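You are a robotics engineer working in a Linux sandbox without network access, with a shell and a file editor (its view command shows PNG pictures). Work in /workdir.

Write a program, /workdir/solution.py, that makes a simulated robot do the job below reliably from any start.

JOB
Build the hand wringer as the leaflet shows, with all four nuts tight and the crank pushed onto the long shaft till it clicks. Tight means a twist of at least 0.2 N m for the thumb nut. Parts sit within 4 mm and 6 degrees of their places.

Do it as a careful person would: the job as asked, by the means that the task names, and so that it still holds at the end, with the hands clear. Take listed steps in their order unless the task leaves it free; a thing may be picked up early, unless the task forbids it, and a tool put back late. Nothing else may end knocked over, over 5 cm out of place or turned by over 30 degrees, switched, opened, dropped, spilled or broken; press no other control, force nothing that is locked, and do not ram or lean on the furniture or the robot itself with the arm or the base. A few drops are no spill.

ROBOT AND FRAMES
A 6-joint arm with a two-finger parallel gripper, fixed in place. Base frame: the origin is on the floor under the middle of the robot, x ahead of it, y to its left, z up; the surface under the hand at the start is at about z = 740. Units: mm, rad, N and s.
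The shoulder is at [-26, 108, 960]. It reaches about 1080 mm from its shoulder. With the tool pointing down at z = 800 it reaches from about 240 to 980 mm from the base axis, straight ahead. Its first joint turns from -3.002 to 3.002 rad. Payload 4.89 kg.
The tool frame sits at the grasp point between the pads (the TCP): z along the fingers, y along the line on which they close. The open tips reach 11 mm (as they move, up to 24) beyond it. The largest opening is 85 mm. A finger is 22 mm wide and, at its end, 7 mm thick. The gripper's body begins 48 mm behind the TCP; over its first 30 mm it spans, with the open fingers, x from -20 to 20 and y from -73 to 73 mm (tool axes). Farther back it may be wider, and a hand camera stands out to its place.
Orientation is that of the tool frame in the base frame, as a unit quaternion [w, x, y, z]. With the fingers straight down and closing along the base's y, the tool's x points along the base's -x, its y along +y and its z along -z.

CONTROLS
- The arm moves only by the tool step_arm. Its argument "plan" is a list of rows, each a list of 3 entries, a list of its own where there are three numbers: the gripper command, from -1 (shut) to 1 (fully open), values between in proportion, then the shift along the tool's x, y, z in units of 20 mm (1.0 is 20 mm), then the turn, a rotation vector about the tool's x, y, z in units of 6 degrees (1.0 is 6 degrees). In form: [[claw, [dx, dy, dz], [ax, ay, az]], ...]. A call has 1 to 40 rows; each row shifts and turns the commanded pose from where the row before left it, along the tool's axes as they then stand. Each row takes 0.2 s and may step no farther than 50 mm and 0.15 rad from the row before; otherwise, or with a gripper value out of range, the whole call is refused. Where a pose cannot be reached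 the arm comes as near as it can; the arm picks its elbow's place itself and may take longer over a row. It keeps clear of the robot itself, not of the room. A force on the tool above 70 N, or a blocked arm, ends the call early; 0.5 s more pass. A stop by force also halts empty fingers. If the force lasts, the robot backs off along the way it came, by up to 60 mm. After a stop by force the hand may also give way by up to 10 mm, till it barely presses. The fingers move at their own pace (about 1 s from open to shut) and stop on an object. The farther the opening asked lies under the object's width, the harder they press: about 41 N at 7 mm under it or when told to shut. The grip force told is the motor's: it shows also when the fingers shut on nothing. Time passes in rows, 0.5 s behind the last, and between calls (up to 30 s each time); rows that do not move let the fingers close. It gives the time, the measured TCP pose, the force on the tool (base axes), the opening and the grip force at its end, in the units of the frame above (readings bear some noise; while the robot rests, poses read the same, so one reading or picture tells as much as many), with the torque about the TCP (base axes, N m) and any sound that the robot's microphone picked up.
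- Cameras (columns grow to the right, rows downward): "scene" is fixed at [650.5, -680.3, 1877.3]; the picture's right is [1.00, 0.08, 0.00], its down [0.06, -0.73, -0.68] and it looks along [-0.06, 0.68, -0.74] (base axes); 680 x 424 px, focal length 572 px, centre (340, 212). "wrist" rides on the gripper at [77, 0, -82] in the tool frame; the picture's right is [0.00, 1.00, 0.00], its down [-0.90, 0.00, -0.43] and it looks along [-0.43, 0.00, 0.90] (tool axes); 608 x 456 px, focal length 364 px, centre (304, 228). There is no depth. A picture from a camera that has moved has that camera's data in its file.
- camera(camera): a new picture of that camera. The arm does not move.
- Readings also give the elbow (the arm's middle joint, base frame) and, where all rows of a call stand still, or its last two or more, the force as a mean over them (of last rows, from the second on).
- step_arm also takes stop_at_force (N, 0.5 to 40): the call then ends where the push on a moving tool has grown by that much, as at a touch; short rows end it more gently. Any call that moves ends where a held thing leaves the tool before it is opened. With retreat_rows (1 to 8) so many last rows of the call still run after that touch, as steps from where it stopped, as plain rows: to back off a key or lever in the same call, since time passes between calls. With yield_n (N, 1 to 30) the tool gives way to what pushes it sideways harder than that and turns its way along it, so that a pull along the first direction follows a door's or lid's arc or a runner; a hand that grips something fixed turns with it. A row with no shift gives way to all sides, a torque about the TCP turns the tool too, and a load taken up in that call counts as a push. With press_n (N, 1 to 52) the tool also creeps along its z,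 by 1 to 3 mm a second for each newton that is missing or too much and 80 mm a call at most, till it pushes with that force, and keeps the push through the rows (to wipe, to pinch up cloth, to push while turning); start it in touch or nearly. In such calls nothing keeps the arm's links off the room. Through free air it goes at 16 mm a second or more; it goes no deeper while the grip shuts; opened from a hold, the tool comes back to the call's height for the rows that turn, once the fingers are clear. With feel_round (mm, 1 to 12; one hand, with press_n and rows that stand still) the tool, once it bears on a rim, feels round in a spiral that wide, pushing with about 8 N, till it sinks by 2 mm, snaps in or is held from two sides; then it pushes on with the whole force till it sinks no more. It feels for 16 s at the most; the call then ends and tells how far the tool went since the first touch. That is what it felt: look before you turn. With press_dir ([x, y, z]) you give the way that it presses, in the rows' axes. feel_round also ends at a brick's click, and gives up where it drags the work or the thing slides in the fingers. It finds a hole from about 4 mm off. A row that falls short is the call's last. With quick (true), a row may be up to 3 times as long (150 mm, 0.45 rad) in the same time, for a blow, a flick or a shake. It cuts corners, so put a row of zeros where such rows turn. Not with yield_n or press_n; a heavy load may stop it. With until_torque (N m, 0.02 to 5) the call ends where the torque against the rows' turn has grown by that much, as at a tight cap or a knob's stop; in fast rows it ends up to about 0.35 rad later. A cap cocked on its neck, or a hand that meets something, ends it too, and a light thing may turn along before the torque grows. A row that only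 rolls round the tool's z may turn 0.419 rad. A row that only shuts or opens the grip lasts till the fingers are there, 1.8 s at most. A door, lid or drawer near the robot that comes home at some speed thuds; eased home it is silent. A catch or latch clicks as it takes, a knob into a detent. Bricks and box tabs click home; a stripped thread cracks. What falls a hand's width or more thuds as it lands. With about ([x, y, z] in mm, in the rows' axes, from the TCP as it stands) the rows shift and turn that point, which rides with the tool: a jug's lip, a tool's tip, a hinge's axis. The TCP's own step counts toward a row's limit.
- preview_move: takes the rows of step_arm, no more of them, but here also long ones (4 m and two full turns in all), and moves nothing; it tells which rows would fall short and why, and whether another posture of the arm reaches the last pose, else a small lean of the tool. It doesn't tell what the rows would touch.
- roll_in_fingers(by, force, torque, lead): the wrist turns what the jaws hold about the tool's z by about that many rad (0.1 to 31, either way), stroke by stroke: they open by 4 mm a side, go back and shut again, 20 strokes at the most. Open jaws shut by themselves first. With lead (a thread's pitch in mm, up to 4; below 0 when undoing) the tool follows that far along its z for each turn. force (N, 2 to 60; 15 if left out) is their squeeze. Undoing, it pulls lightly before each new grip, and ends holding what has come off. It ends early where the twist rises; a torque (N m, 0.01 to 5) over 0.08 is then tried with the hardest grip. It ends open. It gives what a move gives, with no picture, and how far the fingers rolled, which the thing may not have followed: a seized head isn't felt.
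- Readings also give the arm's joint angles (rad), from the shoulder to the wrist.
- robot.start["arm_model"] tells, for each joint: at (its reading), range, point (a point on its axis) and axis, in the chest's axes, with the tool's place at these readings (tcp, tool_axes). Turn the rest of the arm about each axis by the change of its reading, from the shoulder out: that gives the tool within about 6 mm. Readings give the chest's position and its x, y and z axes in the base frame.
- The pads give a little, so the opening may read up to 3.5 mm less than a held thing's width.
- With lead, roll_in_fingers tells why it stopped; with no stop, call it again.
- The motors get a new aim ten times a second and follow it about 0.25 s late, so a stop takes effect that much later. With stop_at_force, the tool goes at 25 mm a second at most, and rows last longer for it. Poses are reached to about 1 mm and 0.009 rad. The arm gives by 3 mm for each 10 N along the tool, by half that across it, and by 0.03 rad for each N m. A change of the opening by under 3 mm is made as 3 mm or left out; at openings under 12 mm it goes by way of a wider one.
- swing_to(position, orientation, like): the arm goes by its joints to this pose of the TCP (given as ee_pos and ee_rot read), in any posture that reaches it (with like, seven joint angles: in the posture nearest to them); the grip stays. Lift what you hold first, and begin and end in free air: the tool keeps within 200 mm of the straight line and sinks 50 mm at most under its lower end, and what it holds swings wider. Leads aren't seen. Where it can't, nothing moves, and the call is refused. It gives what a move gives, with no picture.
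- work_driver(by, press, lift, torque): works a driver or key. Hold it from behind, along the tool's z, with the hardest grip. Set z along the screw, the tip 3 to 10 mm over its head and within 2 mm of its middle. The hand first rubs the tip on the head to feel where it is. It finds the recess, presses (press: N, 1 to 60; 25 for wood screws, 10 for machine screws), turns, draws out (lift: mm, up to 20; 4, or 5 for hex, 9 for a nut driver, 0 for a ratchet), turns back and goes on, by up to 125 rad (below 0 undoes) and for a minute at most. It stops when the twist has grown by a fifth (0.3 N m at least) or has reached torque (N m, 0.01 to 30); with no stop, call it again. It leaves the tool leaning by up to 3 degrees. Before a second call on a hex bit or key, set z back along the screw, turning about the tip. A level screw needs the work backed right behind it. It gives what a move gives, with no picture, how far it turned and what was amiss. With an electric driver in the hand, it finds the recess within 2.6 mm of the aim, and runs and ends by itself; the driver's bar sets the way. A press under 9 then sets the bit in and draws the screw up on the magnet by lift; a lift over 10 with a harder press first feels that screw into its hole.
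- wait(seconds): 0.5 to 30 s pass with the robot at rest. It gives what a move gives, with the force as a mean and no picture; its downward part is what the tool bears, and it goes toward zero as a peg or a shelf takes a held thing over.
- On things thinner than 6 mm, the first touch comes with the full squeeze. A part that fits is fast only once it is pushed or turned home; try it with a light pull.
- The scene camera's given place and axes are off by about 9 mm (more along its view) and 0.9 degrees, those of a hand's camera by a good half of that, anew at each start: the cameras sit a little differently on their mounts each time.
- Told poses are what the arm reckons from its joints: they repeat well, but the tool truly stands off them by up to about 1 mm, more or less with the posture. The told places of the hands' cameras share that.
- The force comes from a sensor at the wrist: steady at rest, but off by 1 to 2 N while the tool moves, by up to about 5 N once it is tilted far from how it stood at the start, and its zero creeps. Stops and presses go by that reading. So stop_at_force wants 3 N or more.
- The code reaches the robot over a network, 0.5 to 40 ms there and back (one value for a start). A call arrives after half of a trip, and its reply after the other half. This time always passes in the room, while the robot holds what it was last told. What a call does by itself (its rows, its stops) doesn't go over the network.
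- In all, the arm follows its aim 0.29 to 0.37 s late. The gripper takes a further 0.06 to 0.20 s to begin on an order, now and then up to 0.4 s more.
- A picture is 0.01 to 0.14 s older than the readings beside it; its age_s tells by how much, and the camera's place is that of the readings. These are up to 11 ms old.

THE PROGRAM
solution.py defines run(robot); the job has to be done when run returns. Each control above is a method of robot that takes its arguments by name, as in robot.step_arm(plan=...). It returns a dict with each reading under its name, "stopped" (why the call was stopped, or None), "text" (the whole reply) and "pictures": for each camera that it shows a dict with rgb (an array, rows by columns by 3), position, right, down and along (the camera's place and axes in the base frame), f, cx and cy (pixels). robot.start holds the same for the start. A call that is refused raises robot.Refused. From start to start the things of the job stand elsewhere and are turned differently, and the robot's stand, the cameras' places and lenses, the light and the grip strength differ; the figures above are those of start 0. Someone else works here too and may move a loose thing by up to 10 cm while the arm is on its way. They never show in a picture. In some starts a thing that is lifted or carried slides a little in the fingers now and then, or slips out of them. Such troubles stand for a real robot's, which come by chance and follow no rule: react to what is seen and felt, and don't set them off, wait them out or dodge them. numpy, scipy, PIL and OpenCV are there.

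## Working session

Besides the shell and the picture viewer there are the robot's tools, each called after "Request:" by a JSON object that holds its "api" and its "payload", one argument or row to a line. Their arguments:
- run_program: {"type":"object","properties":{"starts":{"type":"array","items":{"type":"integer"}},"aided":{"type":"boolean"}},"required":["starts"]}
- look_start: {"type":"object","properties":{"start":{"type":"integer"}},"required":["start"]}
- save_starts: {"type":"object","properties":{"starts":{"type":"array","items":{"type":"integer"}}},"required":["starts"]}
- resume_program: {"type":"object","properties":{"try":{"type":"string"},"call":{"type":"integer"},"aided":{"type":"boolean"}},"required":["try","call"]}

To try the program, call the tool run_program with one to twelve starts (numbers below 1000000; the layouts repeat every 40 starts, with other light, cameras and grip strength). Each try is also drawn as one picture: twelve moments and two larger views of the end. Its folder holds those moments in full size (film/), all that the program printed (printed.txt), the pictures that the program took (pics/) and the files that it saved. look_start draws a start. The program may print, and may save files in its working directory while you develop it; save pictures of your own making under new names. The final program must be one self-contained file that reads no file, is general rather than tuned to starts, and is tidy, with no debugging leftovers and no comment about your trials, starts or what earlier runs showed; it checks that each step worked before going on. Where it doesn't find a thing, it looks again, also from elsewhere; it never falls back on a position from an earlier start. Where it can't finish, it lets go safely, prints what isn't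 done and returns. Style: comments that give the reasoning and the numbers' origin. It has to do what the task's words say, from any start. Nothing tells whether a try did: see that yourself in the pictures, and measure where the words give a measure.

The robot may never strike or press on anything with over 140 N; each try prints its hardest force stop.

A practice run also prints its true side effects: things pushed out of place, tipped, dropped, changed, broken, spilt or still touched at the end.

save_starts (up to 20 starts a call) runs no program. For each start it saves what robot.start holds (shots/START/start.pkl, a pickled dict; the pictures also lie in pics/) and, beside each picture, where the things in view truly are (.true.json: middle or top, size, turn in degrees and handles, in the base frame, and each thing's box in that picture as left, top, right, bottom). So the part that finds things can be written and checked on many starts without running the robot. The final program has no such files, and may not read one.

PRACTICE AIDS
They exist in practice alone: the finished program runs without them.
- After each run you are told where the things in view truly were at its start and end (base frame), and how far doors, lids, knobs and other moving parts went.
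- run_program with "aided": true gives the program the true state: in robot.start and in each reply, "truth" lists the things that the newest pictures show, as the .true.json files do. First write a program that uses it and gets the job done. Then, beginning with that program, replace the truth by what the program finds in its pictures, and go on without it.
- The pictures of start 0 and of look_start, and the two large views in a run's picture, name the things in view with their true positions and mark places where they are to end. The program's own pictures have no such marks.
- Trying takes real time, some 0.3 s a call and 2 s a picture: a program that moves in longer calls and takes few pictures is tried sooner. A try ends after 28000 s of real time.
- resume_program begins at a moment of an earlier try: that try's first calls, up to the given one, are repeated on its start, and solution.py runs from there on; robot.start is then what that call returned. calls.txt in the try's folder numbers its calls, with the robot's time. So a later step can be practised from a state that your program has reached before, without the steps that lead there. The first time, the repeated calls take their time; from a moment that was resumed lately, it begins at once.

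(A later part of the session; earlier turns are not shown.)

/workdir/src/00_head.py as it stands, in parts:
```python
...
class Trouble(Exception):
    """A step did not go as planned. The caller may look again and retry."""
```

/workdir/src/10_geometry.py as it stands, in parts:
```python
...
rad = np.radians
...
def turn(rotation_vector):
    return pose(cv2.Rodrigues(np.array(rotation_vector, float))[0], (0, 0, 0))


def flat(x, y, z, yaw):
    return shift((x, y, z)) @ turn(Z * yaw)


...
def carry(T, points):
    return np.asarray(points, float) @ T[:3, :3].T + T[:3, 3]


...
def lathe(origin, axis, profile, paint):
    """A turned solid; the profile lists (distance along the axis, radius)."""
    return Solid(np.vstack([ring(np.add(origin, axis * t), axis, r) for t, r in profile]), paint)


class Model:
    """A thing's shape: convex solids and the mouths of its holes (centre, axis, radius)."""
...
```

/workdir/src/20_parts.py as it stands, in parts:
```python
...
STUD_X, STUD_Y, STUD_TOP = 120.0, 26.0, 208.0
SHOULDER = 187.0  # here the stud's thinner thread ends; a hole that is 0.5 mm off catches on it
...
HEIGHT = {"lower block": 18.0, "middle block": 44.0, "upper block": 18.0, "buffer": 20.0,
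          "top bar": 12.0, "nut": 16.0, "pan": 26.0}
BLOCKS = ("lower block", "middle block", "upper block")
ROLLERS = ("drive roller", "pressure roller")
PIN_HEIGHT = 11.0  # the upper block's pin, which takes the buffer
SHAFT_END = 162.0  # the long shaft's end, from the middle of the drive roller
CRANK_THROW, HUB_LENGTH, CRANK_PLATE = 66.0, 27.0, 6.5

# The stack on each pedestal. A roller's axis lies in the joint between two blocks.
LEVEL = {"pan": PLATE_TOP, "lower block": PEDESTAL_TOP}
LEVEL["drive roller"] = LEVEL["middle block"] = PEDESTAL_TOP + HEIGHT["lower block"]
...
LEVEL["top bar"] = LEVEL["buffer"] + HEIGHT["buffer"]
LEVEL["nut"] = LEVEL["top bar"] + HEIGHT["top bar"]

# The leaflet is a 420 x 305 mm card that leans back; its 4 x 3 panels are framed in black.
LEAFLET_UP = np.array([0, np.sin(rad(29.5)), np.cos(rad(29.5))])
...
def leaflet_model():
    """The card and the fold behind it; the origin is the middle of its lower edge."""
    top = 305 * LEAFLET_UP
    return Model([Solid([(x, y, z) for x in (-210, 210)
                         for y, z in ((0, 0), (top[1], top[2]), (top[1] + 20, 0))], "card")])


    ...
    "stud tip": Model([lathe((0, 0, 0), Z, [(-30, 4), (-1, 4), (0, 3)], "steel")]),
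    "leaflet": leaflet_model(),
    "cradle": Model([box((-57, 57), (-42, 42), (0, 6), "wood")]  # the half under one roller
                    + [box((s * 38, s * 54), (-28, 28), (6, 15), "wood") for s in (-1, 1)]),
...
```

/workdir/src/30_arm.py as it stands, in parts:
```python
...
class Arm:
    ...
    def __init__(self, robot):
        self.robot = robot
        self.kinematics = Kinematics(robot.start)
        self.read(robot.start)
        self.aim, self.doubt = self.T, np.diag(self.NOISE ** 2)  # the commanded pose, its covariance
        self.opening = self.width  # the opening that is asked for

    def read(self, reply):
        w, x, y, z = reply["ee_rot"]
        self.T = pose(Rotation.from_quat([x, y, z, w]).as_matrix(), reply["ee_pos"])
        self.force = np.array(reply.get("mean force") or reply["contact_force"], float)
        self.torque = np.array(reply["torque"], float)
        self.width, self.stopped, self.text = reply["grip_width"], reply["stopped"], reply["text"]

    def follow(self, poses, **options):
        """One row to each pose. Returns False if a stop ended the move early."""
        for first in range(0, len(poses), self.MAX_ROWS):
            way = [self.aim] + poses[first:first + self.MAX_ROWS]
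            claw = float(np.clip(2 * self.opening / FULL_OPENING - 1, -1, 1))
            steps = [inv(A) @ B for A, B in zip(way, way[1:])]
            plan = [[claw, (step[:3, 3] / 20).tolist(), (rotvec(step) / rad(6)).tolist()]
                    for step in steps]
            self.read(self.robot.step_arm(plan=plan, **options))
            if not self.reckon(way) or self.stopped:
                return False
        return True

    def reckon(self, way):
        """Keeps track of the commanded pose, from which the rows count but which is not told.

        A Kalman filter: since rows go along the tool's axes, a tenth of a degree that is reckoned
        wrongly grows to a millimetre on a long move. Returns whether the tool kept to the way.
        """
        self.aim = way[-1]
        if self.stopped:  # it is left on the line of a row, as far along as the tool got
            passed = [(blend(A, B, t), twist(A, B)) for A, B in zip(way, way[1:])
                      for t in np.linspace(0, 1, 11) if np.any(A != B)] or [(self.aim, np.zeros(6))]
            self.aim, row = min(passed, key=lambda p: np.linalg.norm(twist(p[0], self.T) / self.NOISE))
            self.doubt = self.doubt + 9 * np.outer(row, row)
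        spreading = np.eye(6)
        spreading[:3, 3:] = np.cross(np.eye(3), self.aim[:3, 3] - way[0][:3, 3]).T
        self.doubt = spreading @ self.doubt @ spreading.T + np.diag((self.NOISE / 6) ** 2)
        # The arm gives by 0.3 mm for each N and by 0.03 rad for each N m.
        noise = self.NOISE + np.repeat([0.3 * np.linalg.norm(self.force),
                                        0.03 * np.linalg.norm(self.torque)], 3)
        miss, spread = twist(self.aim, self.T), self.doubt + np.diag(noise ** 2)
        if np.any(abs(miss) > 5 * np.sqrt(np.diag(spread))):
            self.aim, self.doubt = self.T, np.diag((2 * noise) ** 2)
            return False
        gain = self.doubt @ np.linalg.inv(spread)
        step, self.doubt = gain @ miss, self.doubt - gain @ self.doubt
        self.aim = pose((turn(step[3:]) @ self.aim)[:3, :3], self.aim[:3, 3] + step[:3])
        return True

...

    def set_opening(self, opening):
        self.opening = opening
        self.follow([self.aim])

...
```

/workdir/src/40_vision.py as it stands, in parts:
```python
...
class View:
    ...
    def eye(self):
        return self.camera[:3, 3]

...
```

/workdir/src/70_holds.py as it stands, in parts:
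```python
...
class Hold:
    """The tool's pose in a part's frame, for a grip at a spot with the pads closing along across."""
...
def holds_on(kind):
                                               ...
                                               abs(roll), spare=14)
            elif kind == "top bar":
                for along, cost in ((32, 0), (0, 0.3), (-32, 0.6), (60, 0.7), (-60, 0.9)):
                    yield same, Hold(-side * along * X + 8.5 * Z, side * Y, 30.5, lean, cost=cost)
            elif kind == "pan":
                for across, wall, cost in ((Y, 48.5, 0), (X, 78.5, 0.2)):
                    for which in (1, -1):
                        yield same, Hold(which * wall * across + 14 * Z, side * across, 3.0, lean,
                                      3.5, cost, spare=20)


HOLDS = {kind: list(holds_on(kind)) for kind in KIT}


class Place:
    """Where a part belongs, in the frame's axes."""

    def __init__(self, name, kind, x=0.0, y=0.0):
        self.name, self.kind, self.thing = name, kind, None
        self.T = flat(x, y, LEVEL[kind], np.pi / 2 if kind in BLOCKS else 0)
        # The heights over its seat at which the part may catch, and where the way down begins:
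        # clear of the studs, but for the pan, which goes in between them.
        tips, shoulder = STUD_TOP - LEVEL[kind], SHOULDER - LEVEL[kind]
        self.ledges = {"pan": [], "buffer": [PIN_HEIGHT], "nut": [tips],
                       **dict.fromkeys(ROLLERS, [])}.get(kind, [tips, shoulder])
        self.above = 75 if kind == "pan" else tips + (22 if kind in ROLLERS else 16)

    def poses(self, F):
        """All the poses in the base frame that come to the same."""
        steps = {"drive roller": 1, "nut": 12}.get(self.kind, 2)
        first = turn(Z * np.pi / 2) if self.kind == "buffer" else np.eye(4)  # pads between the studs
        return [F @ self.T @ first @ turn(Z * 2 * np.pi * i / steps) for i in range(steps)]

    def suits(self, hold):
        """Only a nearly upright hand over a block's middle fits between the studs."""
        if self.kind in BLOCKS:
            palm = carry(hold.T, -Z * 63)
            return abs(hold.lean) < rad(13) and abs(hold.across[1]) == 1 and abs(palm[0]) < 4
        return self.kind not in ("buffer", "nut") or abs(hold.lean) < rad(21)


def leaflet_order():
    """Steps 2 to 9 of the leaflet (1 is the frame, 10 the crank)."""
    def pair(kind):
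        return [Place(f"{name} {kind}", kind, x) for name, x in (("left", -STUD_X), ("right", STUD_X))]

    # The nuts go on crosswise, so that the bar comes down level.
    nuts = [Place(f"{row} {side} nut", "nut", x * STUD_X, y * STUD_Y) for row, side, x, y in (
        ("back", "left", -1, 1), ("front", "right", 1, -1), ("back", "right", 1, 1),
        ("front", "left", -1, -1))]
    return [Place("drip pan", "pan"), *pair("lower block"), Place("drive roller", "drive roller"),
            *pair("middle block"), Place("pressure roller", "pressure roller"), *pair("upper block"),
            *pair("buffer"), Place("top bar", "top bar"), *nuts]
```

View /workdir/view/a.png

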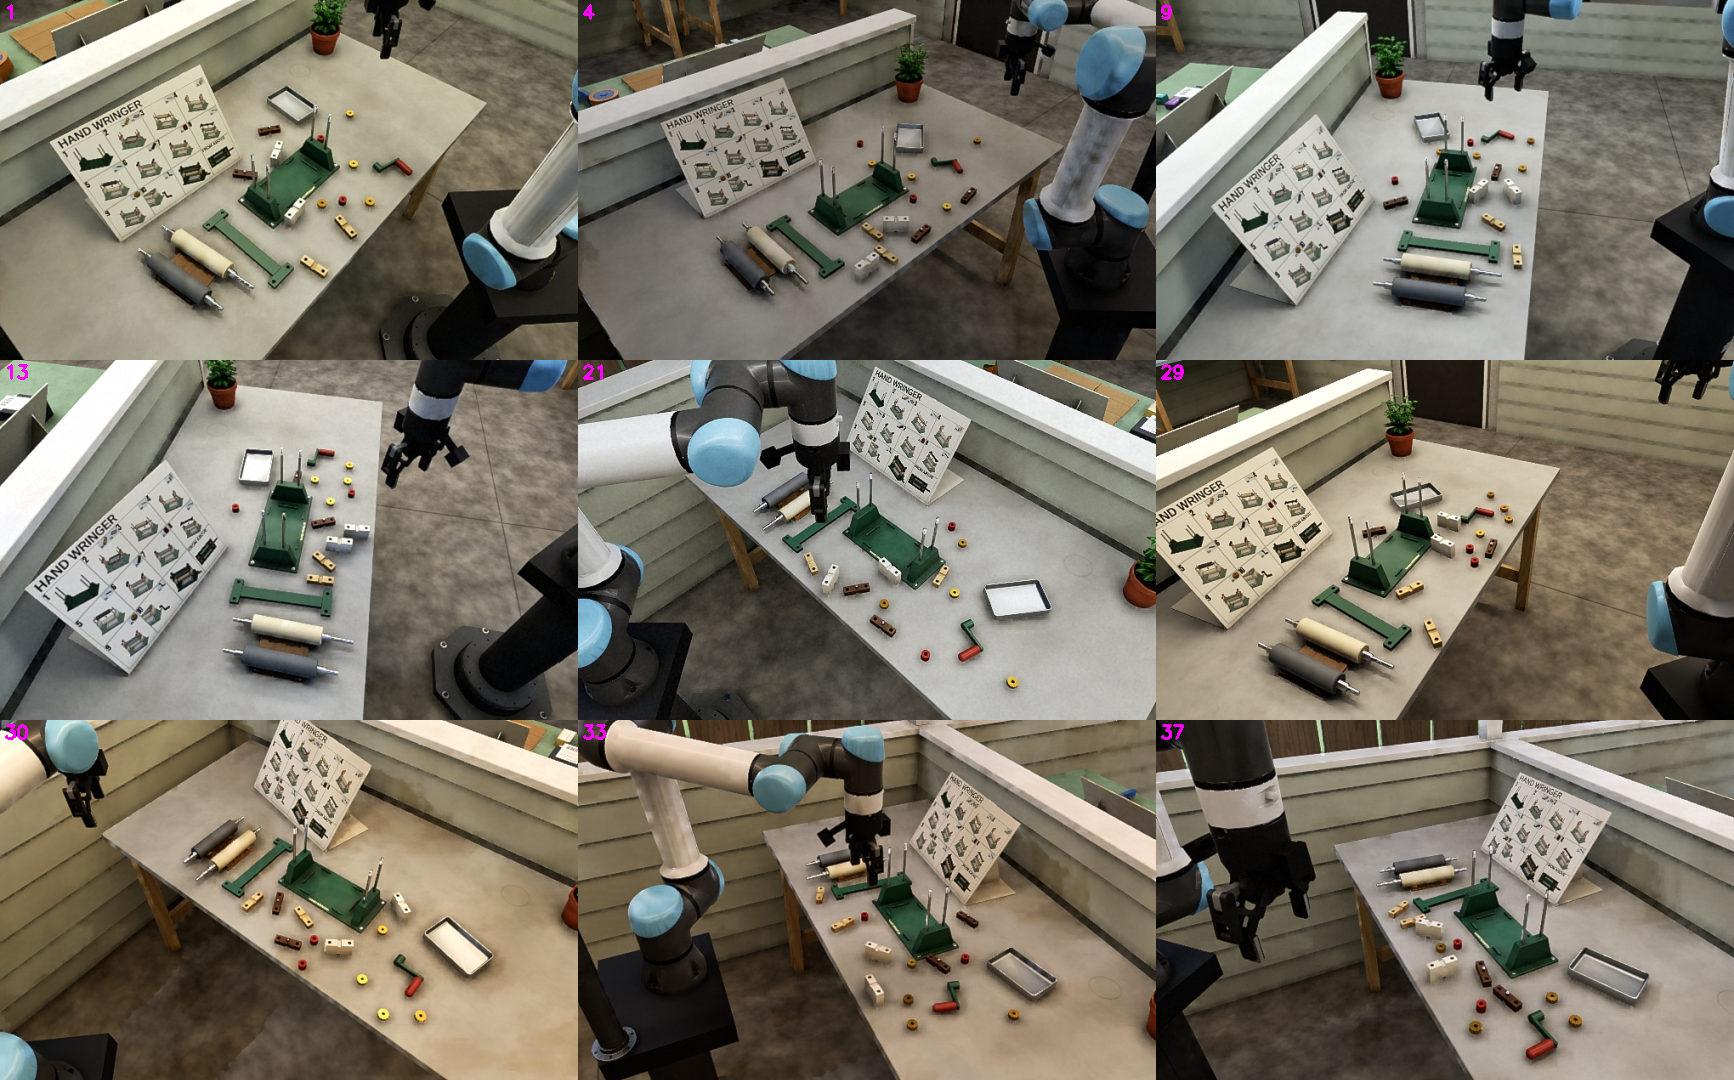

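```bash
cd /workdir && python - <<'E'
import re
def sub(f,a,b):
    s=open(f).read(); assert s.count(a)==1,(f,a,s.count(a)); open(f,'w').write(s.replace(a,b))
f='src/20_parts.py'
sub(f,'''CRANK_THROW, HUB_LENGTH, CRANK_PLATE = 66.0, 27.0, 6.5
''','''CRANK_THROW, HUB_LENGTH, CRANK_PLATE = 66.0, 27.0, 6.5
BORE_DEPTH = 20.5  # the crank goes this far onto the shaft
PITCH, THREAD = 1.25, 7.0  # M8; a nut slides down till it is this far over the bar
''')
sub(f,'''LEVEL["nut"] = LEVEL["top bar"] + HEIGHT["top bar"]
''','''LEVEL["nut"] = LEVEL["top bar"] + HEIGHT["top bar"]
LEVEL["crank"] = LEVEL["drive roller"] - 1  # the 10 mm shaft lies at the bottom of a 12 mm bore
''')
sub(f,'''    "leaflet": leaflet_model(),
''','''    "shaft end": Model([lathe((0, 0, 0), X, [(-28, 5), (-1, 5), (0, 4)], "steel")]),
    "leaflet": leaflet_model(),
''')
f='src/30_arm.py'
sub(f,'''        self.opening = self.width  # the opening that is asked for
''','''        self.opening = self.width  # the opening that is asked for
        self.grasp = None  # the opening that was read when the fingers shut on a part
        self.heard = ""
''')
sub(f,'''            if not self.reckon(way) or self.stopped:
                return False
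        return True
''','''            self.heard += " ".join(line for line in self.text.splitlines() if "heard" in line)
            kept = self.reckon(way)
            if self.grasp and self.width < self.grasp - min(3, self.grasp / 2):
                self.grasp = None
                raise Trouble("the part has left the fingers")
            if self.stopped or not kept:
                return False
        return True
''')
sub(f,'''        if np.any(abs(miss) > 5 * np.sqrt(np.diag(spread))):
''','''        if "now the measured one" in self.text or np.any(abs(miss) > 5 * np.sqrt(np.diag(spread))):
''')
sub(f,'''    def set_opening(self, opening):
        self.opening = opening
''','''    def set_opening(self, opening):
        self.opening, self.grasp = opening, None
''')
f='src/70_holds.py'
sub(f,'''                                      3.5, cost, spare=20)
''','''                                         3.5, cost, spare=20)
            elif kind == "crank":  # it may lie on either side; by the hub, or by the arm's middle
                for way in (1, -1):
                    for spot, across, width, cost in ((X * 7.5, Z, 21.6, 0),
                                                      ((23.75, 0, -33), X, CRANK_PLATE, 0.2)):
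                        yield same, Hold(np.array(spot), way * across, width, lean, -10.8, cost,
                                         spare=12, down=side * Y)
''')
s=open(f).read(); i=s.index('class Place:')
s=s[:i]+'''class Place:
    """Where a part belongs and how it gets there, in the frame's axes."""

    def __init__(self, name, kind, x=0.0, y=0.0):
        self.name, self.kind, self.thing = name, kind, None
        self.T = flat(x, y, LEVEL[kind], np.pi / 2 if kind in BLOCKS else 0)
        self.axis = X if kind == "crank" else Z  # heights over the seat count along it
        # The heights at which the part may catch, and where its way in begins: clear of the studs,
        # but for the pan, which goes in between them, and the crank, which has to leave the shaft's
        # end in view.
        tips, shoulder = STUD_TOP - LEVEL[kind], SHOULDER - LEVEL[kind]
        self.ledges = {"pan": [], "buffer": [PIN_HEIGHT], "nut": [tips], "crank": [BORE_DEPTH],
                       **dict.fromkeys(ROLLERS, [])}.get(kind, [tips, shoulder])
        self.above = {"pan": 75, "crank": BORE_DEPTH + 25,
                      **dict.fromkeys(ROLLERS, tips + 22)}.get(kind, tips + 16)
        self.turned = 0.0  # how far a nut has been screwed down

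    def poses(self, F):
        """All the poses in the base frame that come to the same."""
        steps = {"drive roller": 1, "nut": 12, "crank": 36}.get(self.kind, 2)
        first = turn(Z * np.pi / 2) if self.kind == "buffer" else np.eye(4)  # pads between the studs
        return [F @ self.T @ first @ turn(self.axis * 2 * np.pi * i / steps) for i in range(steps)]

    def suits(self, hold):
        """Whether the part can be put in with this hold at all."""
        if self.kind in BLOCKS:  # only a nearly upright hand over the middle fits between the studs
            palm = carry(hold.T, -Z * 63)
            return abs(hold.lean) < rad(13) and abs(hold.across[1]) == 1 and abs(palm[0]) < 4
        if self.kind == "crank":  # by the hub, with the camera on the handle's side
            return hold.T[0, 0] > 0.9 and hold.across[0] == 0
        return self.kind not in ("buffer", "nut") or abs(hold.lean) < rad(21)


def leaflet_order():
    """Steps 2 to 10 of the leaflet; step 1 is the frame, which stands ready."""
    def pair(kind):
        return [Place(f"{name} {kind}", kind, x) for name, x in (("left", -STUD_X), ("right", STUD_X))]

    # The nuts go on crosswise, so that the bar comes down level.
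    nuts = [Place(f"{row} {side} nut", "nut", x * STUD_X, y * STUD_Y) for row, side, x, y in (
        ("back", "left", -1, 1), ("front", "right", 1, -1), ("back", "right", 1, 1),
        ("front", "left", -1, -1))]
    return [Place("drip pan", "pan"), *pair("lower block"), Place("drive roller", "drive roller"),
            *pair("middle block"), Place("pressure roller", "pressure roller"), *pair("upper block"),
            *pair("buffer"), Place("top bar", "top bar"), *nuts,
            Place("crank", "crank", SHAFT_END - BORE_DEPTH)]
'''
open(f,'w').write(s)
E
git -C /workdir status >/dev/null 2>&1 || echo nogit; cp -r src /tmp/src_bak_$(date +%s)
```

```text
nogit
```

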